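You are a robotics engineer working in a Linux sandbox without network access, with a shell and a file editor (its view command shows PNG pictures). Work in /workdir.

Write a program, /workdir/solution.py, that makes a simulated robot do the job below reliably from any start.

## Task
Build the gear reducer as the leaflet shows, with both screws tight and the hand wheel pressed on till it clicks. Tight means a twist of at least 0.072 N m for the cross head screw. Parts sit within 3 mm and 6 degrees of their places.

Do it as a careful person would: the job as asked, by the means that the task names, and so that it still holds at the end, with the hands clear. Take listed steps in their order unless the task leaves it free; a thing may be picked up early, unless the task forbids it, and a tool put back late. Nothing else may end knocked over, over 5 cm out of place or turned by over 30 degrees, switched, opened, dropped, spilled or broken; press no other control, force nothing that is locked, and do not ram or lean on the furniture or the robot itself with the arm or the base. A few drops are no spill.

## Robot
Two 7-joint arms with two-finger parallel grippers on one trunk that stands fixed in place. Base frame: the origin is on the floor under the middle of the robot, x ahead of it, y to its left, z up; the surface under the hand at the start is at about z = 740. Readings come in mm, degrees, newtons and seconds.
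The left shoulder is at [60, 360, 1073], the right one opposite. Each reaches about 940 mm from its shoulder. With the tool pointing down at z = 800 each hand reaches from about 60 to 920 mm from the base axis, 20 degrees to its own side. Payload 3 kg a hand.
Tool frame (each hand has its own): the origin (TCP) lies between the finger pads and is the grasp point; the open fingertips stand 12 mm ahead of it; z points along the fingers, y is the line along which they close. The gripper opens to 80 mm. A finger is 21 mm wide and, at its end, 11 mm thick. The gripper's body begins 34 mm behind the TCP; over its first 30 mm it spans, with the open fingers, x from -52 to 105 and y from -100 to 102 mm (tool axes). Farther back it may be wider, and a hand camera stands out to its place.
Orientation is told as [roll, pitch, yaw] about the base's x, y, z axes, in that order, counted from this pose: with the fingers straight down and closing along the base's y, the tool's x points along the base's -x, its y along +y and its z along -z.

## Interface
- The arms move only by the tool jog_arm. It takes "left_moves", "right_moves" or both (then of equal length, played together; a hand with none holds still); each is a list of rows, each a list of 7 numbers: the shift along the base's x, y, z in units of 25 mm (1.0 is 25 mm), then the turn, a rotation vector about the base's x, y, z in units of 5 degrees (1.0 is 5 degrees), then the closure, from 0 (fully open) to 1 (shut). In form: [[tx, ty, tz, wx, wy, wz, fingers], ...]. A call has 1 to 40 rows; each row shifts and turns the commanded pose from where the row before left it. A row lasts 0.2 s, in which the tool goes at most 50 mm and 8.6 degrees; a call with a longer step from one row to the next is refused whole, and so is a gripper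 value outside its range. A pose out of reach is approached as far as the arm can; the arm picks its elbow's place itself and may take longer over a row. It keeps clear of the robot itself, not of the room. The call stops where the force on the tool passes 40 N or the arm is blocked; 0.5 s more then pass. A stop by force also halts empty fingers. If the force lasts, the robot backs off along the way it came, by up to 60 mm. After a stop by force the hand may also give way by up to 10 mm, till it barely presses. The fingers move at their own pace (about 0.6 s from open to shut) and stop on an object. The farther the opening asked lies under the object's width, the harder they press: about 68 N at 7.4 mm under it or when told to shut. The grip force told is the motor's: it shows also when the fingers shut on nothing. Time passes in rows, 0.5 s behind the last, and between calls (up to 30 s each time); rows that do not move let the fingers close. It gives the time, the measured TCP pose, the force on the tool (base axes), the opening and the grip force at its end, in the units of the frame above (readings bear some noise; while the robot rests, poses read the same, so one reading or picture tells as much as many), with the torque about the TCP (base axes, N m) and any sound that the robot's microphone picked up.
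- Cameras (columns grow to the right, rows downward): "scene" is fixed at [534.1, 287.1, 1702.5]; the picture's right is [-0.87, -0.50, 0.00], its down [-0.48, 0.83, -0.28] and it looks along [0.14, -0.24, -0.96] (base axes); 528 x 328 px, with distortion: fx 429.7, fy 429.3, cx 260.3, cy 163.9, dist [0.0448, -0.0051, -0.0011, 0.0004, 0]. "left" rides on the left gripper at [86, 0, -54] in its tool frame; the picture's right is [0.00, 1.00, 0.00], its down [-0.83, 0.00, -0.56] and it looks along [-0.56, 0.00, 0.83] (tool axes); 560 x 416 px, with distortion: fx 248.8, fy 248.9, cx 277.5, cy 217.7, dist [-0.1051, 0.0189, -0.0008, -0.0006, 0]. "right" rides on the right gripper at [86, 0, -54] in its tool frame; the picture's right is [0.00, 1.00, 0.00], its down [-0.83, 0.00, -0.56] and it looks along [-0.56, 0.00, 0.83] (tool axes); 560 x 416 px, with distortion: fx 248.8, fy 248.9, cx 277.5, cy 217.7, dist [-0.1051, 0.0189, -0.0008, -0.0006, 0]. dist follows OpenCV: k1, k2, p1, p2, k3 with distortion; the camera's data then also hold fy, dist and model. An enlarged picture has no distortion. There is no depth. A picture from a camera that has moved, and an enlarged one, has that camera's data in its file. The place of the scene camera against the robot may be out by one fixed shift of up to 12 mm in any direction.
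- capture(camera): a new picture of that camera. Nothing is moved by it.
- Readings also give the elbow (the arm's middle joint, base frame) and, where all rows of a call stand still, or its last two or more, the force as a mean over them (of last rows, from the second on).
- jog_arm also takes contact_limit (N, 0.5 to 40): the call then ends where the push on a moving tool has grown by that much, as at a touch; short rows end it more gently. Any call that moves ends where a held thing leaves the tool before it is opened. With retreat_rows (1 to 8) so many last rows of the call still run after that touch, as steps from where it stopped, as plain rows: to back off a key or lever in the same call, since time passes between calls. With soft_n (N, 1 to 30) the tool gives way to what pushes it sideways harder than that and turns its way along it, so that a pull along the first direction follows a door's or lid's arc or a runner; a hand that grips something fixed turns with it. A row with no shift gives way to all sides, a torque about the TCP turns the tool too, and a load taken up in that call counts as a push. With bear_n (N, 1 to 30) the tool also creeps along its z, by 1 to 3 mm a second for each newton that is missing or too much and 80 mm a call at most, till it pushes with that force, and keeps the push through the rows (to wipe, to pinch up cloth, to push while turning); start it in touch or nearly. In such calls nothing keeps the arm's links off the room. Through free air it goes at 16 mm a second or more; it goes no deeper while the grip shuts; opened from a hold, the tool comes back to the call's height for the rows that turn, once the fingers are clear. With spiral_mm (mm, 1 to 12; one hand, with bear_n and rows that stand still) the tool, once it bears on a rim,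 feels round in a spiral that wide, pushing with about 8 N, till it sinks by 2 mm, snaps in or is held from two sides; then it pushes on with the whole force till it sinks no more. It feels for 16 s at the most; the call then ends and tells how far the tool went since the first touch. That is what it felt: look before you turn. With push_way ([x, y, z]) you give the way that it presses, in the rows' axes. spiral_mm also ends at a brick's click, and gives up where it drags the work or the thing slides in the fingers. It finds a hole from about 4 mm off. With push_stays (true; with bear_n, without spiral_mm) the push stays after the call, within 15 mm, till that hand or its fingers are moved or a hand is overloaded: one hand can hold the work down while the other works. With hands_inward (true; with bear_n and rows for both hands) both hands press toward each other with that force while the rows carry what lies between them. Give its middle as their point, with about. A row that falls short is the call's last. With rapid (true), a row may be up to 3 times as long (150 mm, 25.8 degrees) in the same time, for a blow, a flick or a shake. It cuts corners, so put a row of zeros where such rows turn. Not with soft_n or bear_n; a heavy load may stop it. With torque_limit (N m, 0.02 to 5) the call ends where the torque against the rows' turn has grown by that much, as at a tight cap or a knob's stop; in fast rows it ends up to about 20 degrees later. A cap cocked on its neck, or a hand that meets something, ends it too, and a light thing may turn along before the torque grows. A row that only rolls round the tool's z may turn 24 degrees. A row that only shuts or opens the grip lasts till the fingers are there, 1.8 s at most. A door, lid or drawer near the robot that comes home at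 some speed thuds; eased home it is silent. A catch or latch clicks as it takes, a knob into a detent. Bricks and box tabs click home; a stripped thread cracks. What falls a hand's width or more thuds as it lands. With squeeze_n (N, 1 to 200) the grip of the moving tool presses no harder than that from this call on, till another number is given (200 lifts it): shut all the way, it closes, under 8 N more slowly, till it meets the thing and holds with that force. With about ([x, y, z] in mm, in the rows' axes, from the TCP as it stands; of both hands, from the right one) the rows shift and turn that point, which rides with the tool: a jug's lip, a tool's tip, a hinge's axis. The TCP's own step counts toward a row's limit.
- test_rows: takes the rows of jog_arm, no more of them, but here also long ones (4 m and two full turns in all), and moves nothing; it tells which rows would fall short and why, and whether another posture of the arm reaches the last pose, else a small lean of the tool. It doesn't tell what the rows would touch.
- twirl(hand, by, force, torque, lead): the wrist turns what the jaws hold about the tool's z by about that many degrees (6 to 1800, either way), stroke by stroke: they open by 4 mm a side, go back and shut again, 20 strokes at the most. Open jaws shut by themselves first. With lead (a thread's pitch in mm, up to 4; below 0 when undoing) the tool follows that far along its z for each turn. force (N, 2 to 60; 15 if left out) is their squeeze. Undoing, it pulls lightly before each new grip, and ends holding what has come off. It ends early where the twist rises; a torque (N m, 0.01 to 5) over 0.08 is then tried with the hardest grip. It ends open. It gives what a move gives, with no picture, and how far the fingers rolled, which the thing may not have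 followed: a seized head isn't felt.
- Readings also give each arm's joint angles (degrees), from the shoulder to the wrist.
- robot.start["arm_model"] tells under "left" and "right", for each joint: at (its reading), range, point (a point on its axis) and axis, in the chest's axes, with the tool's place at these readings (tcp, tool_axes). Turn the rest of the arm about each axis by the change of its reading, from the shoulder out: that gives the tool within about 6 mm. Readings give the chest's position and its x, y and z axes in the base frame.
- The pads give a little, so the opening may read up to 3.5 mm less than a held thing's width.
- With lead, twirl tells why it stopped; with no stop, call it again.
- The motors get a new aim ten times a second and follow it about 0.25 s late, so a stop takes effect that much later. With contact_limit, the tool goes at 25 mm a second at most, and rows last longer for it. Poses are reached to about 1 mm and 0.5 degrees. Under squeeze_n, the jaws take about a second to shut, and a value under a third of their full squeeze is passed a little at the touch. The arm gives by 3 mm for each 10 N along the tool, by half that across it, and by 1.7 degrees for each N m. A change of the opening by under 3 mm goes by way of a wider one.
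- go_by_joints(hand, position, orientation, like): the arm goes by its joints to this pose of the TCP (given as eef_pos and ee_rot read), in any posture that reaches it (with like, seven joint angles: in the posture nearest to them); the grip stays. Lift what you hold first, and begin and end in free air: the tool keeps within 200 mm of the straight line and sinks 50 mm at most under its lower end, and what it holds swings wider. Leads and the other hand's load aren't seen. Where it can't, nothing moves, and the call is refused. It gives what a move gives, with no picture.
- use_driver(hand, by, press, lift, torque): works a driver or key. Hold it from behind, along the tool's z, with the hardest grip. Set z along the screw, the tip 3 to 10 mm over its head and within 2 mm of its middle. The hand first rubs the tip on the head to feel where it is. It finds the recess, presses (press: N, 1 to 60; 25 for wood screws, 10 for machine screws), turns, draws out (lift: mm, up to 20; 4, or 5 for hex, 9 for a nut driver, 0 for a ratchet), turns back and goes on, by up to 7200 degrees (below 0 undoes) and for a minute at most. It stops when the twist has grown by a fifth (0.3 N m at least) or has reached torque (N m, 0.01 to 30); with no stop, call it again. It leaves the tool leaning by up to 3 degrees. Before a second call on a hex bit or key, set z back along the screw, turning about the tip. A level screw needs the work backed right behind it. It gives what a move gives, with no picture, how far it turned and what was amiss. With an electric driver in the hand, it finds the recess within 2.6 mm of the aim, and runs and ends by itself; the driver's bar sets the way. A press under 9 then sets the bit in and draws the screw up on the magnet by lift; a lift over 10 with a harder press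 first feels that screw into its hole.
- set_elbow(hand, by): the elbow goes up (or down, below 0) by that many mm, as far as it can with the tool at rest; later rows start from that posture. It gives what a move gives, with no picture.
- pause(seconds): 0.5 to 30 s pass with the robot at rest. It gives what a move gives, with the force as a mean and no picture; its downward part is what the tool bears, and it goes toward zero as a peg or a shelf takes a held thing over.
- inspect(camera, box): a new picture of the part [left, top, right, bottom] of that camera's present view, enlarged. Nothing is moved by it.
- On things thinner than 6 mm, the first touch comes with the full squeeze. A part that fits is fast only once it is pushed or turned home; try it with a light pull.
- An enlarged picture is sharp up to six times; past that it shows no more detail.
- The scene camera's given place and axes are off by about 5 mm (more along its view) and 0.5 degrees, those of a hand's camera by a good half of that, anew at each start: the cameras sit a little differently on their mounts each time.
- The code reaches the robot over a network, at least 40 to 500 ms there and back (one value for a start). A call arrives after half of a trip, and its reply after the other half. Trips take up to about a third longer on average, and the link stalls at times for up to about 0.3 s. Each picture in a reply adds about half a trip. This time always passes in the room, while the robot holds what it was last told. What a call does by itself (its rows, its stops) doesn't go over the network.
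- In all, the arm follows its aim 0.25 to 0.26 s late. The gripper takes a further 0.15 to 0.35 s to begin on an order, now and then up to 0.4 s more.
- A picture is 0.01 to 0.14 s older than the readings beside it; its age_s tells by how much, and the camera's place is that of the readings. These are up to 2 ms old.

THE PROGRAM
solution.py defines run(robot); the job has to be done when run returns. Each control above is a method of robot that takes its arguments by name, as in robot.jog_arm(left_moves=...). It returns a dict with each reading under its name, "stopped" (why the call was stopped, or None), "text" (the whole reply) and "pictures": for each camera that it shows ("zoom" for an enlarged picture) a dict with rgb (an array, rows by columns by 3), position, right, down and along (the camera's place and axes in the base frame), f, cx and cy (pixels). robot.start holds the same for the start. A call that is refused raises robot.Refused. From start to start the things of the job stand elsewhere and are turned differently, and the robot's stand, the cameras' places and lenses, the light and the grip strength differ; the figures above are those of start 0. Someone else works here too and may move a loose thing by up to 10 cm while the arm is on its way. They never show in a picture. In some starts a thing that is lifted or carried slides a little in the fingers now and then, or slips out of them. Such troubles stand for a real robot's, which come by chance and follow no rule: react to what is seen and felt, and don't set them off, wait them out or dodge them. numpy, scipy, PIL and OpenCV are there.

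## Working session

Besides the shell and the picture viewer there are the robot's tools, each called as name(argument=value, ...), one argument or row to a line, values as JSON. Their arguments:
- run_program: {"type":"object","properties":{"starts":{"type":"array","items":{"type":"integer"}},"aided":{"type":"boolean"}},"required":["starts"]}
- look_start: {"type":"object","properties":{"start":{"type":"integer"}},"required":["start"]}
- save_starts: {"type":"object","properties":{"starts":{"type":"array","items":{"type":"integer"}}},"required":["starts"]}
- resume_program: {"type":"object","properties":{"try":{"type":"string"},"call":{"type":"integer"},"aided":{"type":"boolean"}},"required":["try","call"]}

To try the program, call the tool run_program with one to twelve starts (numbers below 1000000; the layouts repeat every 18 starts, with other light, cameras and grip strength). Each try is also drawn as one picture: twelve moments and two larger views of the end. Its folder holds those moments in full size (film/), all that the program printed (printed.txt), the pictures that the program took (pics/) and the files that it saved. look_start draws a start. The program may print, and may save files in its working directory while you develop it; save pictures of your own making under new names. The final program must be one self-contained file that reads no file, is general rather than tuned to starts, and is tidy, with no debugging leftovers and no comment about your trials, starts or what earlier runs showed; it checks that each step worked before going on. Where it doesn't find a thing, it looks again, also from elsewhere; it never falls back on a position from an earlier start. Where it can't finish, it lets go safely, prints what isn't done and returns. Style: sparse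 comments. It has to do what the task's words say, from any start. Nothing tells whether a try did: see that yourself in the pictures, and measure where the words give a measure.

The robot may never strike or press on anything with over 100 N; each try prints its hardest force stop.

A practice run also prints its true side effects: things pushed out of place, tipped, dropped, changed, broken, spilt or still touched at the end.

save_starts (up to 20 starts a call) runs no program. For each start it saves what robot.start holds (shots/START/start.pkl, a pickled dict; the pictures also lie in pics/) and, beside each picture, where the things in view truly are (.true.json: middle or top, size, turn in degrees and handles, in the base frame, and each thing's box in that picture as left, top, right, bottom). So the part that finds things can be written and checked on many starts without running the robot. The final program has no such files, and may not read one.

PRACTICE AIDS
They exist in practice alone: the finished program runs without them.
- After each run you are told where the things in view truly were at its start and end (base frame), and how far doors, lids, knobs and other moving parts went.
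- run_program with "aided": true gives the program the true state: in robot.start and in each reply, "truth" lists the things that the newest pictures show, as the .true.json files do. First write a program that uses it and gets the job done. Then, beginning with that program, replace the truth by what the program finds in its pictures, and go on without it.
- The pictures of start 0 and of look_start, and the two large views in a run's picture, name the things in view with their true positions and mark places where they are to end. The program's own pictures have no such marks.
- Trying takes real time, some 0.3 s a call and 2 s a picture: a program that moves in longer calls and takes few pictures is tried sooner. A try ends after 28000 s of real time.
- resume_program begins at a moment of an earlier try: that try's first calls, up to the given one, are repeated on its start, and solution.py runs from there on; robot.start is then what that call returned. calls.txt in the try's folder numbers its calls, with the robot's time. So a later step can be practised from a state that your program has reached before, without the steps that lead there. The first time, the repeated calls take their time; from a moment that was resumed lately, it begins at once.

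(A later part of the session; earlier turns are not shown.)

```bash
cd /workdir && cat src/f_job.py
```

```text
# ---------------------------------------------------------------- the job

PROOF_TORQUE = 0.16
STROKE = 240
SCREW_OPENING = 19


class Job:
    def __init__(self, robot):
        self.robot = robot
        self.cell = Cell(robot)
        self.eyes = Eyes(self.cell)
        self.base = self.cell.base

    def steps(self):
        """The leaflet's steps, as (name, action, its arguments)."""
        *parts, wheel = kit = self.cell.kit
        one, other = self.cell.every(SCREW)
        return [("finding the parts", self.prepare),
                *[(f"making room for the {part.kind.name}", self.make_room, part) for part in kit
                  if part.kind not in (BUSH, SCREW, *SHAFTS)],
                *[(f"fitting the {part.kind.name}", self.build_in, part) for part in parts],
                ("starting the first screw", self.start_screw, one),
                ("tightening the second screw", self.tighten, other),
                ("tightening the first screw", self.tighten, one),
                ("pressing on the hand wheel", self.build_in, wheel)]

    def persist(self, action, *arguments):
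        """Repeats an action after each mishap, from the state in which that left things, while there is hope."""
        mishaps = []
        while True:
            try:
                return action(*arguments)
            except (Trouble, self.robot.Refused) as trouble:
                mishaps.append(str(trouble))
                for arm in self.cell.arms:
                    if arm.part is not None and not arm.loaded:
                        arm.part.last_seen, arm.part = arm.pose @ inv(arm.hold), None
                if len(mishaps) == 14 or mishaps[-5:].count(str(trouble)) == 5:
                    raise
                print(f"Trying again: {trouble}.")

    def prepare(self):
        for arm in self.cell.arms:
            if not arm.calibrate():
                arm.go(frame([600, 300 * arm.side, 1000], tool_turn(0, 10)))
                arm.calibrate()
        self.eyes.survey(list(self.cell.parts), least=3)

    def make_room(self, part):
        """Shifts the part now if the gear train, once it stands, would bar the hand from it."""
        self.eyes.find(part)
        if self.cell.holding(part) or (not part.handy and self.cell.plan(part, foresee=True)[0] > 25):
            self.shift(part)

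    def build_in(self, part):
        self.eyes.find(part)
        if part.known and self.fell_home(part):
            return
        arm = self.cell.holding(part) or self.fetch(part)
        self.let_go(arm, self.insert(arm), self.base)
        lift = self.eyes.lift_of(arm, part, part.seat.entry)
        show_truth(self.cell, "reducer base", *[n for n, k in NAMES.items() if k is part.kind], last=part)
        if lift is None or lift > 2.5:
            part.forget()
            raise Trouble(f"the {part.kind.name} is not seen in its place")
        if part.kind in SHAFTS:
            self.eyes.gauge(arm, part, range(-30, 30, 3))

    def fell_home(self, part):
        """Whether a part that was lost has turned up in its seat; it then stays there."""
        local = inv(self.base.pose) @ part.pose
        off = local[:3, 3] - part.seat.place
        if norm(off[:2]) > 3 or off[2] > 2.5 or lean_of(local) > 8 or (part.kind is BRIDGE and abs(yaw_of(local)) > 6):
            return False
        part.local, part.host = frame(part.seat.place, yaw_of(local)), self.base
        return True

    # ------------------------------------------------------------ taking up and setting down

    def fetch(self, part):
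        """Takes the part up; till a hold suits both ends of its way, it is set down handier and more upright."""
        for _ in range(6):
            upright = lean_of(part.pose) < 2
            limit = np.inf if part.kind.rests[0] or (upright and part.handy) else 25
            if (upright or part.kind not in GEARS) and self.cell.plan(part)[0] < limit:
                return self.pick(part)
            self.shift(part)
            self.eyes.find(part)
        raise Trouble(f"no hold brings the {part.kind.name} to its place")

    def shift(self, part):
        def effort(arm):
            cost, _, hold, grip = self.cell.plan(part, True, [arm])
            landings = [] if hold is None else self.cell.landings(arm, part, hold, grip, part.middle)
            return cost + landings[0][0] if landings else np.inf

        if self.cell.holding(part):
            return self.set_down(self.cell.holding(part))
        cost, arm = min(((effort(arm), arm) for arm in self.cell.arms), key=first)
        if cost < np.inf:
            return self.set_down(self.pick(part, True, [arm]))
        self.draw_out(part)

    def draw_out(self, part):
        """Gets a part that no hold fits out of its corner."""
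        arm, tool, opening, shift = self.cell.way_out(part)
        note("draw out", part.kind.name, arm.name, tool[:3, 3], tool_heading(tool), tool_lean(tool), opening, shift)
        part.failures.append(tool)
        arm.closure = 1 - opening / 80
        self.cell.travel(arm, raised(tool, 45))
        before = part.middle
        self.eyes.locate(arm, part)
        tool = shifted(tool, (part.middle - before) * [1, 1, 0])
        arm.go(raised(tool, 12), pace=15)
        part.pose = shifted(part.pose, shift)
        part.forget()
        try:
            if arm.touch(12 if opening else 18, 3, 3) and arm.pose[2, 3] > tool[2, 3] + 4:
                raise Trouble(f"the hand met something on its way to the {part.kind.name}")
            if opening:
                arm.shut(20)
                self.cell.fly(arm, shifted(tool, shift + 6 * UP))
                arm.touch(9, 3, 3)
                arm.open_to(opening)
            else:
                arm.follow(arm.line(arm.pose, shifted(arm.pose, shift * [1, 1, 0]), 4), bear_n=3, push_way=[0, 0, -1])
            note("drawn", arm.pose[:3, 3], arm.opening, arm.reading("force"))
        finally:
            arm.move(raised(arm.pose, 6), raised(arm.pose, 40), pace=15)

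    def pick(self, part, rough=False, arms=None):
        cell, kind = self.cell, part.kind
        for closely in (False, True):
            _, arm, hold, grip = cell.plan(part, rough, arms)
            if arm is None:
                raise Trouble(f"no hold fits the {kind.name} as it lies")
            arms, tool = [arm], part.pose @ hold
            # The hold counts as failed till the fingers have the part.
            part.failures.append(tool)
            arm.closure = 1 - (grip.width + 10) / 80
            cell.travel(arm, raised(tool, 45))
            if not closely:
                part.failures.pop()
                self.eyes.locate(arm, part)
        note("pick", kind.name, arm.name, tool_heading(tool), tool_lean(tool), arm.spare_reach(tool), carry(inv(hold), grip.point), grip.point[2], lean_of(part.pose))
        arm.go(raised(tool, 16), pace=20)
        gap = lowest(tool, hand_boxes(grip.width + 10)) - TABLE
        if arm.touch(16 + (gap + 1.5) * (gap < 1.5), 5, 4):
            arm.move(raised(arm.pose, 0.6))
        if arm.pose[2, 3] > tool[2, 3] + 3.5:
            arm.move(raised(arm.pose, 30), pace=10)
            raise Trouble(f"the hand met something on its way to the {kind.name}")
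        arm.shut(200)
        note("gripped", arm.opening, arm.reading("force"), arm.pose[2, 3] - tool[2, 3])
        part.forget()
        if not -4.5 < arm.opening - grip.width < 3:
            arm.open_to(max(arm.opening, grip.width) + 8)
            arm.move(raised(arm.pose, 30), pace=10)
            raise Trouble(f"the fingers missed the {kind.name}")
        part.failures.pop()
        arm.part, arm.hold, arm.grip, arm.tries = part, hold, grip, 0
        arm.go(raised(arm.pose, 22), pace=10)
        return arm

    def set_down(self, arm):
        cell, part = self.cell, arm.part

        def outlook(landing):
            cost, pose = landing[0], settled(part.kind, landing[1], 25)
            ahead = cell.plan(part, pose=pose, foresee=True)[0]
            return cost + (ahead if ahead < 40 else min(ahead, 40 + min(cell.plan(part, True, pose=pose)[0], 200)))

        self.eyes.in_hand(arm)
        landings = cell.landings(arm, part, arm.hold, arm.grip, arm.pose[:3, 3])
        if not landings:
            raise Trouble(f"there is no room to set the {part.kind.name} down")
        cost, goal = min(landings[:4], key=outlook)
        note("set down", cost, goal[:3, 3], lean_of(goal))
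        part.failures.append(goal @ arm.hold)
        cell.travel(arm, raised(goal @ arm.hold, 8))
        part.failures.pop()
        self.lower(arm)

    def lower(self, arm):
        """Lets the held part down where it is, till something bears it."""
        part = arm.part
        for _ in range(8):
            if arm.bear(3) > 1.5:
                break
        self.let_go(arm, arm.pose @ inv(arm.hold))
        if lean_of(part.pose) < 10 and part.kind.rests[0] == 0:
            part.pose = frame([*part.middle[:2], TABLE], yaw_of(part.pose))
        else:
            part.forget()
        part.handy = True

    def let_go(self, arm, local, host=None):
        part = arm.part
        arm.open_to(arm.grip.width + 6)
        part.local, part.host, arm.part = local, host, None
        arm.move(raised(arm.pose, 6), raised(arm.pose, 45), pace=15)

    # ------------------------------------------------------------ putting in

    def insert(self, arm):
        """Brings the held part home; gives its pose on the base."""
        cell, eyes, base, part = self.cell, self.eyes, self.base, arm.part
        kind, seat = part.kind, part.seat
        choices = [seat.local @ frame(turn=turn) for turn in seat.turns]
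        goals = [raised(base.pose @ local, seat.drop + 2) for local in choices]
        costs = cell.awkwardness(arm, part, arm.hold, arm.grip, goals)
        arm.tries += 1
        if costs.min() == np.inf or arm.tries > 3:
            self.set_down(arm)
            raise Trouble(f"the {kind.name} can't be brought home with this hold")
        local = choices[np.argmin(costs)]
        part.failures.append(base.pose @ local @ arm.hold)
        # From straight over the base, the bridge would hide it.
        hovers = [raised(base.pose @ frame([0, aside, 0]) @ local @ arm.hold, seat.entry + 10)
                  for aside in ((50, -50) if kind is BRIDGE else [0])]
        cell.travel(arm, max(hovers, key=arm.spare_reach))
        if not eyes.in_hand(arm):
            raise Trouble(f"the {kind.name} does not sit in the fingers as it should")
        eyes.sight(arm, seat.place + min(seat.entry, 20) * UP * (kind is not BRIDGE), size=max(100, 0.9 * kind.size))
        if seat.mesh:
            eyes.gauge(arm, seat.mesh[0], np.arange(-6, 6.1, 1.5))
        goal = base.pose @ local @ arm.hold
        if kind is BRIDGE:
            arm.go(raised(goal, seat.entry + 10), pace=15)
        arm.go(raised(goal, seat.entry + 1.5), pace=4)
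        if seat.mesh and self.sink(arm, goal, seat.entry, 16):
            arm.move(arm.pose @ inv(arm.hold) @ frame(turn=self.mesh_swing(local, *seat.mesh)) @ arm.hold, pace=4)
        home = self.click(arm, goal) if kind is WHEEL else self.sink(arm, raised(goal, seat.drop), seat.entry - seat.drop)
        arm.bear(1.5, 5)
        if home and kind is not WHEEL:
            eyes.in_hand(arm, 0.7)
        landed = inv(base.pose) @ arm.pose @ inv(arm.hold)
        note("landed", difference(landed, local))
        if not home or (kind is not WHEEL and (landed[2, 3] > local[2, 3] + seat.drop + 4.5 or lean_of(landed) > 15)):
            arm.move(raised(arm.pose, 8), pace=4)
            raise Trouble(f"the {kind.name} did not go home")
        return frame(seat.place, yaw_of(local if kind is BRIDGE else landed))

    @staticmethod
    def mesh_swing(local, mate, mate_teeth, own_teeth):
        """How far a gear has to turn so that its teeth stand over the gaps of its mate."""
        way = np.degrees(np.arctan2(*(local - mate.local)[1::-1, 3]))
        shares = [(heading - yaw_of(pose)) * count / 360 - phase for heading, pose, (count, phase)
                  in ((way, mate.local, mate_teeth), (way + 180, local, own_teeth))]
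        return wrap(sum(shares) - 0.5, 1) * 360 / own_teeth[0]

    def sink(self, arm, goal, rim, stop=0.0):
        """Lets the part slide down under a light push, past the rim to its seat or to that height over it."""
        def short():
            return arm.pose[2, 3] - goal[2, 3] - stop

        def glide():
            if stop:
                arm.move(raised(arm.pose, -short()), pace=4, contact_limit=6, soft_n=1)
            return stop and short() < 2

        if glide():
            return True
        for push, wiggle in ((5, 0), (6, 70), (10, 70)):
            for _ in range(6):
                felt = arm.bear(push, 8 if stop else 8 + int(max(0, short()) / 3), wiggle / max(arm.part.kind.radius, 14))
                note("bear", push, difference(arm.pose, goal), arm.reading("force"))
                if felt > 0.6 * push or (stop and short() < 10):
                    break
            if push == 5 and short() + stop > rim - max(3.5, rim / 5):
                arm.bear(8, spiral=3)
                note("spiral", difference(arm.pose, goal), arm.reading("force"))
                continue
            if short() < 2.2 or (felt < 0.6 * push and glide()):
                break
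        return short() < 3.2

    def click(self, arm, goal):
        """Presses the hand wheel on till it is heard to snap."""
        arm.heard = ""
        if self.sink(arm, raised(goal, 5), arm.part.seat.entry - 5):
            for push in (12, 20, 30):
                if "snap" in arm.heard or "click" in arm.heard:
                    break
                arm.bear(push)
                note("press", push, arm.heard, difference(arm.pose, goal), arm.reading("force"))
        return "snap" in arm.heard or "click" in arm.heard

    # ------------------------------------------------------------ the screws

    def start_screw(self, screw):
        """Turns a screw part of the way in, so that it holds the bridge but does not clamp it yet."""
        if self.turn_screw(screw, 4)[1] > 2.4:
            raise Trouble("the screw does not take its thread")

    def tighten(self, screw):
        tight, lift = self.turn_screw(screw, 13)
        if not tight or lift > 1.4:
            raise Trouble("the screw is not tight")

    def turn_screw(self, screw, strokes):
        """Turns a screw with the fingers; tells whether it took the torque, and how high it still stands."""
        cell, base = self.cell, self.base
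        if screw.host is not base:
            self.build_in(screw)
        self.eyes.find(screw)
        screw.local = frame(screw.seat.place - 3 * UP)
        arm = cell.handier(screw.middle)
        heading = arm.bearing(screw.pose) - 45 * arm.side + STROKE / 2
        arm.closure = 1 - SCREW_OPENING / 80
        cell.travel(arm, frame(screw.middle + 46 * UP, tool_turn(heading)))
        self.eyes.sight(arm, carry(screw.local, 12 * UP), [screw])
        arm.go(frame(screw.middle + 24 * UP, tool_turn(heading)), pace=10)
        firm, proofs = False, 0
        try:
            for count in range(1, strokes + 1):
                arm.swivel(wrap(heading - tool_heading(arm.pose) - STROKE / 2) + STROKE / 2, 8.4)
                stopped = self.stroke(arm, firm)
                proofs = proofs + 1 if stopped and firm else 0
                if proofs == 2:
                    break
                firm = stopped or count >= 8
        finally:
            arm.open_to(SCREW_OPENING)
            arm.move(raised(arm.pose, 6), raised(arm.pose, 30), pace=15)
            lift = self.eyes.lift_of(arm, screw, 6)
            show_truth(self.cell, "reducer base", "cross head screw", last=screw)
            if lift is None:
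                screw.forget()
                raise Trouble("the screw is not seen in its place")
        return proofs == 2, lift

    @staticmethod
    def stroke(arm, firm):
        """Turns the screw far with a light hold, or a little with a firm one; tells whether the twist stopped it."""
        rise, squeeze, angle, step, torque = (0.9, 60, 60, 3, PROOF_TORQUE) if firm else (1.8, 35, STROKE, 8, 0.13)
        # The fingertips feel for the bridge and rise off it, lest their rubbing pass for a tight screw.
        if not arm.touch(14, 3, 2):
            raise Trouble("the fingers do not find the bridge")
        arm.move(raised(arm.pose, rise))
        arm.shut(squeeze)
        if not 5 < arm.opening < 11 or norm(arm.reading("force")) > 15:
            raise Trouble("the fingers have no proper hold of the screw")
        if not firm:
            arm.move(raised(arm.pose, -0.5))
        heading, before = tool_heading(arm.pose), arm.reading("force")  # dev
        arm.swivel(-angle, step, torque_limit=torque)
        note("stroke", "firm" if firm else "long", arm.opening, wrap(heading - tool_heading(arm.pose) - 120) + 120, arm.reading("torque"), arm.reading("force"), before)
        stopped = "torque" in (arm.reply["stopped"] or "")
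        arm.open_to(SCREW_OPENING)
        arm.move(raised(arm.pose, 5))
        return stopped

    def finish(self):
        """Sets down whatever is held, and takes both hands away from the work."""
        for arm in self.cell.arms:
            for action in (self.set_down, self.lower, self.cell.park):
                try:
                    if arm.loaded or action == self.cell.park:
                        action(arm)
                except (Trouble, self.robot.Refused) as trouble:
                    print(f"While clearing away: {trouble}.")


def run(robot):
    job = Job(robot)
    steps = job.steps()
    try:
        while steps:
            note("=====", steps[0][0])
            job.persist(*steps[0][1:])
            steps.pop(0)
        print("The reducer is built.")
    except (Trouble, robot.Refused) as trouble:
        print(f"Stopped, since {trouble}. Not done: {', '.join(step[0] for step in steps)}.")
    finally:
        job.finish()
```

```bash
cd /workdir && cat src/e_find.py
```

```text
# ---------------------------------------------------------------- finding things

LOOKOUTS = [(arm, frame([x, y, z], tool_turn(0, pitch))) for arm, x, y, z, pitch in (
    (1, 690, -20, 1020, 3), (1, 700, -300, 1010, 3), (0, 700, 320, 1010, 3), (0, 720, 130, 990, 10),
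    (0, 620, 450, 1000, 0), (1, 600, -100, 960, 0), (0, 600, 160, 960, 0), (1, 750, -120, 980, 16))]


def silhouette(view, points, grow=0):
    mask = np.zeros(view.rgb.shape[:2], np.uint8)
    cv2.fillConvexPoly(mask, cv2.convexHull(np.rint(view.project(points)).astype(np.int32)), 1)
    return ndimage.maximum_filter(mask, 2 * grow + 1) > 0


class Overview:
    """A wide picture of the table, with each pixel's colour told against the bare table's."""

    def __init__(self, arm):
        self.view = view = arm.look()
        pixels = view.pixels
        self.places = places = view.ground(pixels, TABLE)[..., :2]
        self.valid = ((places > WORK_AREA[0]) & (places < WORK_AREA[1])).all(-1) & view.shows(pixels)
        for box in Hand(arm.opening).boxes:
            self.valid &= ~silhouette(view, carry(arm.pose, box[CORNERS, [0, 1, 2]]), 5)
        if arm.loaded:
            self.valid &= ~silhouette(view, carry(arm.pose @ inv(arm.hold), arm.part.kind.cloud), 12)
        tone = np.log(view.tone)
        u, v = np.moveaxis(2 * pixels / view.size - 1, -1, 0)
        terms = np.stack([u ** i * v ** j for i in range(5) for j in range(5 - i)], -1)
        table = np.median(tone[self.valid], 0)
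        for limit in (0.25, 0.15, 0.1, 0.07, 0.07):
            bare = self.valid & (np.abs(tone - table).max(-1) < limit)
            table = terms @ np.linalg.lstsq(terms[bare][::7], tone[bare][::7], rcond=0.02)[0]
        self.colour = (tone - table) @ np.array([[1, 1, 1], [3, -3, 0], [0, -3, 3]]).T / 3
        self.bare = (np.abs(self.colour - [-0.1, 0, 0]) < [0.2, 0.03, 0.03]).all(-1)

    def covered(self, parts, grow):
        masks = [silhouette(self.view, carry(part.pose, part.kind.cloud), grow) for part in parts if part.known]
        return np.any([np.zeros_like(self.valid), *masks], 0)

    def like(self, kind):
        light, *tint = COLOURS[kind]
        spread = 0.025 + 0.3 * norm(tint)
        return (np.abs(self.colour - COLOURS[kind]) < [0.14 + 0.15 * abs(light) + spread, spread, spread]).all(-1)

    def blobs(self, kind, riders, taken):
        """Patches with the colours and about the size of an upright part, as (misfit, middle, heading)."""
        view, found = self.view, []
        mask = np.any([*map(self.like, {kind, *riders})], 0) & ~self.bare & self.valid & ~taken
        labels, _ = ndimage.label(ndimage.gaussian_filter(mask.astype(float), 1 + min(kind.radius, 28) / 14) > 0.4)
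        large = np.flatnonzero(np.bincount(labels.ravel()) > kind.size ** 2 / 50)
        for label in np.setdiff1d(large, [0, *labels[ndimage.binary_dilation(~self.valid, iterations=2)]]):
            blob = ndimage.binary_fill_holes(labels == label)
            points = view.ground(np.argwhere(blob)[:, ::-1], TABLE + kind.seen_at)
            middle, (length, width), heading = cv2.minAreaRect(points[:, :2].astype(np.float32))
            heading += 90 * (width > length)
            model = silhouette(view, carry(frame([*middle, TABLE], heading), kind.cloud))
            ring = ndimage.maximum_filter(blob, 15) & ~ndimage.maximum_filter(blob, 9) & ~taken
            misfit = abs(np.log(blob.sum() / max(model.sum(), 1))) + 1.5 * np.mean(~(self.bare & self.valid)[ring])
            if misfit < 1.3:
                found.append((misfit, middle, heading))
        return sorted(found)

    def suspects(self, cell, part):
        """Where a stray part may lie, as (misfit, point): patches of its colour, or that hide table that used
        to be bare. Steel shows by its glints alone."""
        kind, cells = part.kind, np.rint((self.places - WORK_AREA[0]) / 4).astype(int)
        was_bare = cell.floor_plan[tuple(np.moveaxis(np.clip(cells, 0, np.array(GRID.shape[:2]) - 1), -1, 0))] > 0
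        was_bare &= ~self.covered(cell.parts, 4)
        light = self.colour[..., 0]
        glints = ndimage.gaussian_filter((light - ndimage.gaussian_filter(light, 2)) ** 2, 1.5) > 0.04 ** 2
        alike = [other for other in cell.parts if other is not cell.base
                 and norm(np.subtract(COLOURS[other.kind], COLOURS[kind])[1:]) < 0.35]
        like = self.like(kind) & ~self.covered(alike, 1)
        mask = (((like | was_bare) & ~self.bare) | (was_bare & glints)) & self.valid
        labels, count = ndimage.label(ndimage.gaussian_filter(mask.astype(float), 1.2) > 0.45)
        found = []
        for blob in (labels == label for label in range(1, count + 1)):
            point = self.view.ground(np.argwhere(blob).mean(0)[::-1], TABLE + min(kind.radius, kind.height) / 2)
            size = blob.sum() / silhouette(self.view, kind.cloud - kind.middle + point, 1).sum()
            misfit = (abs(np.log(size)) + 1.5 * np.mean(~like[blob]) + np.mean(~was_bare[blob])
                      + norm((point - part.last_seen[:3, 3])[:2]) / 400)
            note("suspect", kind.name, misfit, size, np.mean(like[blob]), np.mean(was_bare[blob]), point) if misfit < 3.2 else 0
            found += [(misfit, point)] * int(misfit < 2.7)
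        return sorted(found, key=first)[:3]


def resting(kind, floor, step):
    """The ways in which a part can rest at a point of a level surface."""
    turns = [rot([0, 0, way]) @ rot([0, tilt, 0]) for tilt in {0, *kind.rests}
             for way in range(0, 360, step if tilt % 180 else 360)]
    return shifted(lying(kind, np.array(turns)), floor)


def glinting(views, shape, poses, floor, radius, scene):
    """Steel that is as grey as its ground shows poor edges, but it glints. Slides each pose over the level
    of the floor point till its silhouette covers the glints; gives (score, pose) for each."""
    steps = np.arange(-radius - 16, radius + 16.1, 0.5)
    plane = floor + np.stack(np.meshgrid(steps, steps, [0.6], indexing="ij"), -1)[:, :, 0]
    middle = plane[2 * radius:-2 * radius, 2 * radius:-2 * radius]
    borne = floor[2] < TABLE + 2 or (bool(scene) and Group(scene).contains(plane - 2.5 * UP))

    def shadow(view, things, points):
        rays = points.reshape(-1, 3)
        return Group(things).hides(rays, unit(view.eye - rays)).reshape(points.shape[:2])

    misses = 0
    for view in views:
        light, scale, pixels = np.log(view.tone.mean(2)), view.scale(floor), view.project(plane)
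        shown = ndimage.minimum_filter(borne & view.shows(pixels) & ~shadow(view, scene, plane), 9)
        if shown.sum() < 200:
            return []
        detail = light - cv2.GaussianBlur(light, (0, 0), max(1.5, 0.35 * scale))
        detail = cv2.GaussianBlur(detail ** 2, (0, 0), 0.3 * scale)
        glints = view.sample(pixels, detail / (detail + 0.02 ** 2)) * shown
        blots = [cv2.GaussianBlur(np.float32(shadow(view, [(shape, pose)], middle)), (0, 0), 1) for pose in poses]
        misses += np.array([cv2.matchTemplate(glints, blot, cv2.TM_SQDIFF) / np.sum(blot ** 2) for blot in blots])
    places = [np.array(np.unravel_index(np.argmin(miss), miss.shape)) / 2 - radius for miss in misses]
    return [(0.87 - miss.min() / len(views), shifted(pose, [*place, 0]))
            for miss, pose, place in zip(misses, poses, places)]


def loose_screw(views, point, radius, scene):
    """The likeliest (score, pose), if any, for a screw that rests near the point on the table or on a flat top."""
    tops = {round(pose[2, 3] + body.high, 1) for shape, pose in scene for body in shape.bodies
            if isinstance(body, Prism)}
    floors = [np.array([*point[:2], level]) for level in {TABLE, *tops}]
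    found = [entry for floor in floors
             for entry in glinting(views, SCREW.shape, resting(SCREW, floor, 6), floor, radius, scene)]
    note("loose screw", [(round(float(s), 2), carry(p, SCREW.middle).round(), round(lean_of(p))) for s, p in distinct(SCREW, found, 2)])
    return distinct(SCREW, [entry for entry in found if entry[0] > 0.3], 1)


def overturned(kind):
    return frame(2 * kind.middle, rot([180, 0, 0]))


def guess_poses(kind, views, point, top, scene):
    """Rough poses for a part near the point: at rest on the table, or anyhow and no higher than on top. The
    latter are found in one view and ranged in the other. Edges of the known things of the scene don't count."""
    explained = [np.concatenate([np.zeros((0, 3)), *[carry(pose, outline(view, shape, pose, scene)[0])
                                                     for shape, pose in scene]]) for view in views]
    scale = views[0].scale(point)
    maps = [unexplained(view, max(0.8, 0.7 * kind.grain * scale), known, scale) for view, known in zip(views, explained)]
    levels = np.arange(TABLE + 6, top + 12, 30) + min(kind.radius, kind.height) / 2
    found = [(evidence, pose, i) for i in (0, 1) for level in levels
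             for evidence, pose in sweep(views[i], kind, np.array([*point[:2], level]), 38, explained[i])]
    aside = np.cross(views[1].eye - views[0].eye, UP)
    aside = np.outer(np.arange(-2, 2.1, 0.5) * kind.grain, aside / norm(aside))
    guesses = []
    for evidence, pose, i in distinct(kind, found, 100):
        ray = views[i].eye - carry(pose, kind.middle)
        shifts = (np.outer(np.arange(-21, 22, 1.5), ray / ray[2])[:, None] + aside).reshape(-1, 3)
        score, pose = scan([views[1 - i]], [maps[1 - i]], kind.sketch, [pose], shifts)[0]
        guesses.append((evidence * score, pose))
    steps = np.arange(-38, 39, kind.grain)
    shifts = np.array(list(itertools.product(steps, steps, [0])))
    at_rest = scan(views, maps, kind.sketch, resting(kind, [*point[:2], TABLE], 10), shifts)
    return [pose for _, pose in distinct(kind, at_rest, 4) + distinct(kind, guesses, 12)]


def distinct(kind, entries, most):
    """The best of the (score, pose, ...) entries, without those whose pose is like a better one's."""
    marks, kept = np.full((1, 3, 3), np.inf), []
    for entry in sorted(entries, key=first, reverse=True):
        mark = carry(entry[1], kind.middle + [[0, 0, 0], [0, 0, 15], [15 * (kind is BRIDGE), 0, 0]])
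        if len(kept) < most and np.abs(mark - marks).max((1, 2)).min() > 4:
            marks = np.r_[marks, [mark]]
            kept.append(entry)
    return kept


def variants(kind, pose):
    """Guesses round a pose that is nearly right."""
    swings = [swung(pose, kind.middle, [*polar(16, way), 0]) for way in range(0, 360, 60)]
    return [pose, raised(pose, -5), raised(pose, 5), *swings, pose @ overturned(kind)]


def make_out(kind, views, guesses, scene):
    """The likeliest poses that grow from the guesses, as (credence, pose)."""
    def refined(pose):
        pose = fit(views, kind.sketch, pose, [4, 4, 4, 12, 12, 12], scene, 2 * kind.grain, kind.middle).pose
        pose = search(views[0], kind.shape, [pose @ frame(turn=turn) for turn in kind.turns], 1.5)[0][1]
        pose = fit(views, kind.shape, pose, [4, 4, 4, 10, 10, 10], scene, 2.0, kind.middle).pose
        # The views don't quite agree, so each of them has its own say as well.
        fits = [fit([view], kind.shape, pose, [3, 3, 3, 2, 2, 2], scene, 1.5, kind.middle) for view in views]
        beliefs = [credence(view, kind.shape, found.pose, scene) for view, found in zip(views, fits)]
        belief, count = (min(beliefs) + np.mean(beliefs)) / 2, sum(found.count for found in fits)
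        step = sum(difference(found.pose @ frame(kind.middle), pose @ frame(kind.middle)) for found in fits) / 4
        pose = nudged(pose @ frame(kind.middle), step) @ frame(-kind.middle)
        bulk = carry(pose, kind.bulk)
        buried = np.mean((bulk[:, 2] < TABLE - 3) | (bool(scene) and Group(scene).contains(bulk)))
        twin = any(shape is kind.shape and norm(difference(pose, other)[:3]) < 7 for shape, other in scene)
        merit = belief * count ** 0.2 * (1 - buried) * (1 + 0.1 * pose[2, 2] * (kind is SHORT_SHAFT))
        return merit, pose, belief * (buried < 0.4 and not twin)

    entries = [entry for entry in map(refined, guesses) if entry[2] > 0.28]
    if entries and kind is SHORT_SHAFT:
        entries.append(refined(max(entries, key=first)[1] @ overturned(kind)))
    note("made out", kind.name, [(round(float(m), 2), round(float(b), 2), round(lean_of(p))) for m, p, b in distinct(kind, entries, 4)])
    return [(belief, pose @ overturned(kind) if kind is SPACER and pose[:3, 2] @ [-0.3, 0, 1] < 0 else pose)
            for _, pose, belief in distinct(kind, entries, 3)]


class Eyes:
    """Finds the parts and measures how they stand."""

    def __init__(self, cell):
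        self.cell = cell

    def overview(self, arm, pose, astray=None):
        """Looks over the table from that pose, and takes stock of what stands upright on it."""
        cell = self.cell
        for other in cell.arms:
            if other.pose[2, 3] < 900:
                other.go(raised(other.pose, 915 - other.pose[2, 3]), pace=20)
        if arm.part is None:
            arm.closure = 0.0
        cell.travel(arm, pose)
        over = Overview(arm)
        for part in cell.parts:
            if part.known and part.host is None and part.kind is not REST:
                shown = over.covered([part], 0) & over.valid
                if shown.sum() > 40 and over.bare[shown].mean() > 0.6:
                    part.forget()
            if part.local is None and part is not astray and not cell.holding(part):
                riders = [other.kind for other in cell.parts if other.host is part and part is cell.base]
                for _, middle, heading in over.blobs(part.kind, riders, over.covered(cell.parts, 3))[:3]:
                    if self.identify(arm, part, middle, heading):
                        break
            if part.kind is BRIDGE and part.known and part.last_seen is None and not cell.every(REST):
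                cell.parts += [Part(REST, raised(part.pose, -14))] * int(part.pose[2, 3] > TABLE + 7)
        self.chart(over)
        return over

    def survey(self, needed, least=1):
        """Looks from one place after another till the needed parts are found."""
        for count, (index, pose) in enumerate(LOOKOUTS, 1):
            arm = self.cell.arms[index]
            self.overview(arm, pose)
            for part in needed:
                if part.local is None and part.last_seen is not None and part.seat is None:
                    self.identify(arm, part, part.last_seen[:2, 3], yaw_of(part.last_seen))
            if count >= least and all(part.known for part in needed):
                return

    def find(self, part):
        """Makes sure that the base and the part are known."""
        cell = self.cell
        for thing in (cell.base, part.host, part):
            if thing is not None and not thing.known and not cell.holding(thing):
                if thing.seat is None or thing.last_seen is None:
                    self.survey([thing])
                if not thing.known and (thing.seat is None or not self.seek(thing)):
                    raise Trouble(f"the {thing.kind.name} is nowhere to be seen")

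    def seek(self, part):
        """Looks for a part that may lie anyhow: where it was lost, on the base, and then all over the table."""
        cell, tried = self.cell, []
        if part.last_seen is None:
            part.last_seen = cell.base.pose
        last = part.last_seen[:3, 3]
        above = frame([np.clip(last[0] - 20, 520, 710), np.clip(last[1], -450, 520), 960], tool_turn(0))
        lookouts = [(int(last[1] < 0), above), *sorted(LOOKOUTS, key=lambda entry: norm(entry[1][:3, 3] - last))]
        for count, (index, pose) in enumerate(lookouts):
            leads = [(1.6, last), *self.overview(cell.arms[index], pose, part).suspects(cell, part)]
            host = {1: cell.base, 3: cell.holder}.get(count)
            if host and host.known:
                places = carry(host.pose, np.outer([-81, -27, 27, 81], [1, 0, 0]))
                leads += [(2 + norm(place - last) / 200, place) for place in places]
            for _, point in sorted(leads, key=first):
                if all(norm((point - other)[:2]) > 20 for other in tried):
                    tried.append(point)
                    if self.examine(part, point):
                        return True
        return False

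    def two_views(self, point, size, height, spread):
        """Enlarged pictures of the point from two sides, from that height or as little higher as there is room."""
        cell, views = self.cell, []
        arm, cloud = cell.handier(point), cell.cloud(point, 250)
        arm.closure = 0.0
        lifts, backs = np.mgrid[min(height, 920):935:15, 0:200:20].reshape(2, -1)
        for side in (-spread, spread):
            poses = np.array([frame([*point[:2], z], arm.bearing(frame(point))) @ frame([x, side, 0], DOWNWARD)
                              for z, x in zip(lifts, 45 - np.clip(size / 2 - 45, 0, 100) - backs)])
            costs = arm.strain(poses) + lifts / 20 + backs / 60
            free = (poses[i] for i in np.argsort(costs) if costs[i] < np.inf
                    and clearance(poses[i], hand_boxes(80), cloud) > 14)
            pose = next(free, None)
            if pose is None:
                return []
            cell.travel(arm, pose)
            views.append(arm.look(point, size))
        return views

    def examine(self, part, point):
        """Looks for a part that lies anyhow near the point, and in doubt again closely; tells whether it is there."""
        cell, kind = self.cell, part.kind
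        point = np.array([*point[:2], TABLE + 15])
        views = self.two_views(point, kind.size + 85, 920, 60)
        if not views:
            return False
        scene = [(other.kind.shape, other.pose) for other in cell.others(point, 60 + kind.size / 2, [part])]
        top = cell.cloud(point, 30 + kind.size / 4)[:, 2].max(initial=TABLE)
        seat = cell.base.pose @ part.seat.local
        hunches = [raised(seat, height) for height in np.arange(-3, part.seat.entry, 1.5)
                   if norm((seat[:3, 3] - point)[:2]) < 40]
        guesses = [search(view, kind.sketch, hunches, 2, scene)[0][1] for view in views if hunches]
        candidates = loose_screw(views, point, 38, scene) if kind is SCREW else []
        candidates += make_out(kind, views, guesses + guess_poses(kind, views, point, top, scene), scene)
        keep_examine(cell, kind, views, point, top, candidates[:1], scene, hunches)
        for belief, pose in candidates:
            if belief < 0.6 or kind is SCREW:
                middle = carry(pose, kind.middle)
                views = self.two_views(middle, kind.size + 20, middle[2] + kind.size / 2 + 30, 35)
                if not views:
                    continue
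                closer = loose_screw(views, middle, 10, scene) if kind is SCREW else []
                closer += make_out(kind, views, variants(kind, pose), scene)[:1]
                belief, pose = max(closer, key=first, default=(0, None))
                keep_examine(cell, kind, views, middle, top, [(belief, pose)] * int(belief > 0), scene, None)
            if belief > 0.44:
                part.pose = settled(kind, pose)
                return True
        return False

    def identify(self, arm, part, middle, heading):
        """Tells by an enlarged picture whether the part stands at that place."""
        kind = part.kind
        turns = heading + np.add.outer([0, 180], [-4, -2, 0, 2, 4]).ravel() if kind.period == 360 else kind.turns
        levels = (0, 14) if kind is BRIDGE else [0]
        poses = [frame([*middle, TABLE + level], turn) for level in levels for turn in turns]
        centre = carry(poses[0], kind.middle)
        view = arm.look(centre, kind.size + 30)
        shape, scene = self.cell.group(part), self.cell.scene(arm, centre, [part])
        score, pose = search(view, shape, poses, 6 + kind.size / 10, scene, grain=1.0)[0]
        found = fit([view], shape, pose, [5, 5, 1, 0.2, 0.2, 4], scene, 2.5, kind.middle)
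        note("identify", kind.name, score, found.support, found.pose[:3, 3], yaw_of(found.pose), view=view, items=[(shape, found.pose)], scene=scene)
        if found.support > 0.5 and score > 0.2:
            part.pose = frame([*found.pose[:2, 3], pose[2, 3]], yaw_of(found.pose))
        return part.known

    def chart(self, over):
        """Whatever else hides the table is an obstacle; a wide one, like the leaflet, only slopes in front."""
        cell, view = self.cell, over.view
        pixels = view.project(np.dstack([GRID, np.full(GRID.shape[:2], TABLE)]))
        islands, _ = ndimage.label(ndimage.binary_opening(over.bare & over.valid, iterations=2))
        table = (np.bincount(islands.ravel()) > 2500)[islands] & (islands > 0)
        other = ndimage.binary_opening(~table & ~over.covered(cell.parts, 6), iterations=2)
        bare, other = (view.shows(pixels) & (view.sample(pixels, (mask & over.valid).astype(np.float32)) > 0.9)
                       for mask in (~other, other))
        cell.floor_plan[other & (cell.floor_plan == 0)] = -1
        cell.floor_plan[bare] = 1
        nearest = ndimage.distance_transform_edt(cell.floor_plan == 0, return_distances=False, return_indices=True)
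        blocked = cell.floor_plan[tuple(nearest)] < 0
        labels, _ = ndimage.label(blocked)
        wide = (np.bincount(labels.ravel()) > 1500)[labels]
        depth = np.where(wide, *(ndimage.distance_transform_edt(blocked, (4, aside)) for aside in (24, 4)))
        edge = blocked & (depth < 130)
        cell.clutter = np.c_[GRID[edge], TABLE + 2 + 1.8 * depth[edge]]

    def locate(self, arm, part):
        """Looks closely at a part that lies about where it is believed to, and corrects its pose."""
        kind, cell = part.kind, self.cell
        view = arm.look(part.middle, min(kind.size, 150) + 14)
        scene = cell.scene(arm, part.middle, [part])
        pose = search(view, kind.shape, [part.pose @ frame(turn=turn) for turn in kind.turns], 10, scene)[0][1]
        tilt = 0.2 if lean_of(pose) < 2 else 2
        found = fit([view], kind.shape, pose, [5, 5, 0.3, tilt, tilt, 4], scene, 1.5, kind.middle)
        if kind in GEARS and found.support > 0.3 and tilt < 1:
            found = self.clock(view, kind, found.pose, scene)
        if kind is SCREW and found.support < 0.65:
            leaning = [swung(part.pose, kind.middle, [*polar(lean, way), 0])
                       for lean in (9, 18) for way in range(0, 360, 30)]
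            pose = search(view, kind.shape, leaning, 10, scene)[0][1]
            other = fit([view], kind.shape, pose, [5, 5, 0.3, 5, 5, 4], scene, 1.5, kind.middle)
            found = other if other.support > found.support + 0.1 else found
        if kind is SCREW and part.host is None:
            floor = np.array([*part.middle[:2], carry(part.pose, kind.cloud)[:, 2].min()])
            turned = [swung(part.pose, kind.middle, turn * UP) for turn in range(-12, 13, 3)]
            score, pose = max(glinting([view], kind.shape, turned, floor, 8, scene), key=first, default=(0, None))
            found = Fit(pose, 1.0, 0) if score > 0.4 else found
            note("glinting", score)
        note("locate", kind.name, found.support, difference(found.pose, part.pose), view=view, items=[(kind.shape, found.pose)], scene=scene)
        if found.support < 0.5:
            part.misses += 1
            (cell.holder if part.host is cell.holder and part.misses == 1 else part).forget()
            raise Trouble(f"the {kind.name} is not where it was")
        # The part's height is better known than the hand's.
        high = carry(found.pose, kind.middle)[2] - part.middle[2]
        arm.pose, part.pose = raised(arm.pose, -high), settled(kind, raised(found.pose, -high))

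    @staticmethod
    def clock(view, kind, pose, scene):
        """A gear's teeth fit in many turns; its hexagonal socket tells which is the true one."""
        top = frame(kind.height * UP)
        socket = search(view, SOCKET, [pose @ top @ frame(turn=turn) for turn in range(0, 60, 2)], 1, grain=0.2)[0][1]
        socket = fit([view], SOCKET, socket, [1, 1, 0.2, 0.2, 0.2, 4], (), 0.7).pose
        pose = pose @ frame(turn=yaw_of(inv(pose) @ socket))
        fits = [fit([view], kind.shape, pose @ frame(turn=turn), [5, 5, 0.3, 0.2, 0.2, 4], scene, 1.5, kind.middle)
                for turn in (0, 60, 120)]
        return max(fits, key=lambda found: found.support - abs(wrap(yaw_of(inv(pose) @ found.pose), 60)) / 30)

    def in_hand(self, arm, least=0.5):
        """Looks how the part sits in the fingers; tells whether it was made out that clearly."""
        kind, pose, pivot = arm.part.kind, inv(arm.hold), arm.grip.point
        view = arm.look(carry(pose, kind.middle), min(kind.size, 110) + 8, np.eye(4))
        near = self.cell.others(arm.pose[:3, 3], 40)
        scene = [(Hand(arm.opening), np.eye(4)), *[(part.kind.shape, inv(arm.pose) @ part.pose) for part in near]]

        def fitted(start, expect):
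            return fit([view], kind.shape, start, [1.5, 0.5, 1.5, 3, 4, 3], scene, 1.5, pivot, expect)

        turned = [pose @ frame(turn=turn) for turn in (range(-6, 7, 2) if kind in GEARS else [0])]
        guess = search(view, kind.shape, turned, 6, scene, level=False)[0][1]
        found = max((fitted(start, pose) for start in (pose, guess)), key=lambda found: found.support)
        if found.support < 0.7:
            swings = [raised(swung(pose, pivot, [0, turn, 0]), slide) for turn in range(-40, 41, 4) for slide in (0, 5)]
            guesses = [guess for _, guess in search(view, kind.shape, swings, 7, scene, level=False)[:3]]
            guesses += [shifted(pose, slide * view.pose[:3, 1]) for slide in (-6, -4, -2, 2, 4, 6)]
            fits = [fitted(guess, guess) for guess in guesses]
            found = max([found, *fits], key=lambda other: other.support + 0.1 * (other is found))
        note("in hand", kind.name, found.support, difference(found.pose @ frame(arm.grip.point), pose @ frame(arm.grip.point)), view=view, items=[(kind.shape, found.pose)], scene=scene)
        if found.support >= least:
            arm.hold = inv(found.pose)
        return found.support >= least

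    def sight(self, arm, spot, without=(), size=100):
        """Measures the base near a spot of its own frame; gives the picture and the base's pose in it."""
        cell, base = self.cell, self.cell.base
        view = arm.look(carry(base.pose, spot), size)
        shape = cell.group(base, without)
        scene = cell.scene(arm, carry(base.pose, spot), [base, *[part for part in cell.parts
                                                                 if part.host is base and part not in without]])
        pose = search(view, shape, [raised(base.pose, height) for height in (0, -3, 3)], 7, scene)[0][1]
        found = fit([view], shape, pose, [3, 3, 1, 0.3, 0.3, 1], scene, 1.5, expect=base.pose)
        note("base", found.support, difference(found.pose, base.pose), view=view, items=[(shape, found.pose)], scene=scene)
        if found.support < 0.45:
            base.forget()
            raise Trouble("the base is not where it was")
        level = frame(turn=yaw_of(found.pose))
        base.pose = shifted(level, carry(found.pose, spot) - carry(level, spot))
        return view, found.pose

    def gauge(self, arm, part, turns):
        """Measures how a built-in part is turned; it may be off by any of the turns."""
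        kind = part.kind
        view = arm.look(part.middle, kind.size + 6)
        scene = self.cell.scene(arm, part.middle, [part])
        pose = search(view, kind.shape, [part.pose @ frame(turn=turn) for turn in turns], 2.5, scene, 0.4)[0][1]
        found = fit([view], kind.shape, pose, [2, 2, 1, 0.5, 0.5, 4], scene, 1.0, kind.middle)
        note("gauge", kind.name, found.support, difference(found.pose, part.pose), yaw_of(found.pose), view=view, items=[(kind.shape, found.pose)], scene=scene)
        if found.support > 0.4:
            part.local = part.local @ frame(turn=difference(found.pose, part.pose)[5])

    def lift_of(self, arm, part, most):
        """How far a built-in part stands over its seat; None if it isn't there."""
        kind = part.kind
        view, base = self.sight(arm, carry(part.local, kind.middle), [part])
        seat, scene = base @ part.local, self.cell.scene(arm, part.middle, [part])
        pose = search(view, kind.shape, [raised(seat, h) for h in np.arange(0, most, 1.5)], 0.5, scene)[0][1]
        lift = pose[2, 3] - seat[2, 3]
        found = fit([view], kind.shape, pose, [0.15, 0.15, 3, 0.5, 0.5, 3], scene, 1.0, expect=raised(seat, lift))
        note("lift", kind.name, found.support, lift, difference(found.pose, seat), view=view, items=[(kind.shape, found.pose)], scene=scene)
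        return found.pose[2, 3] - seat[2, 3] if found.support > 0.35 else None
```

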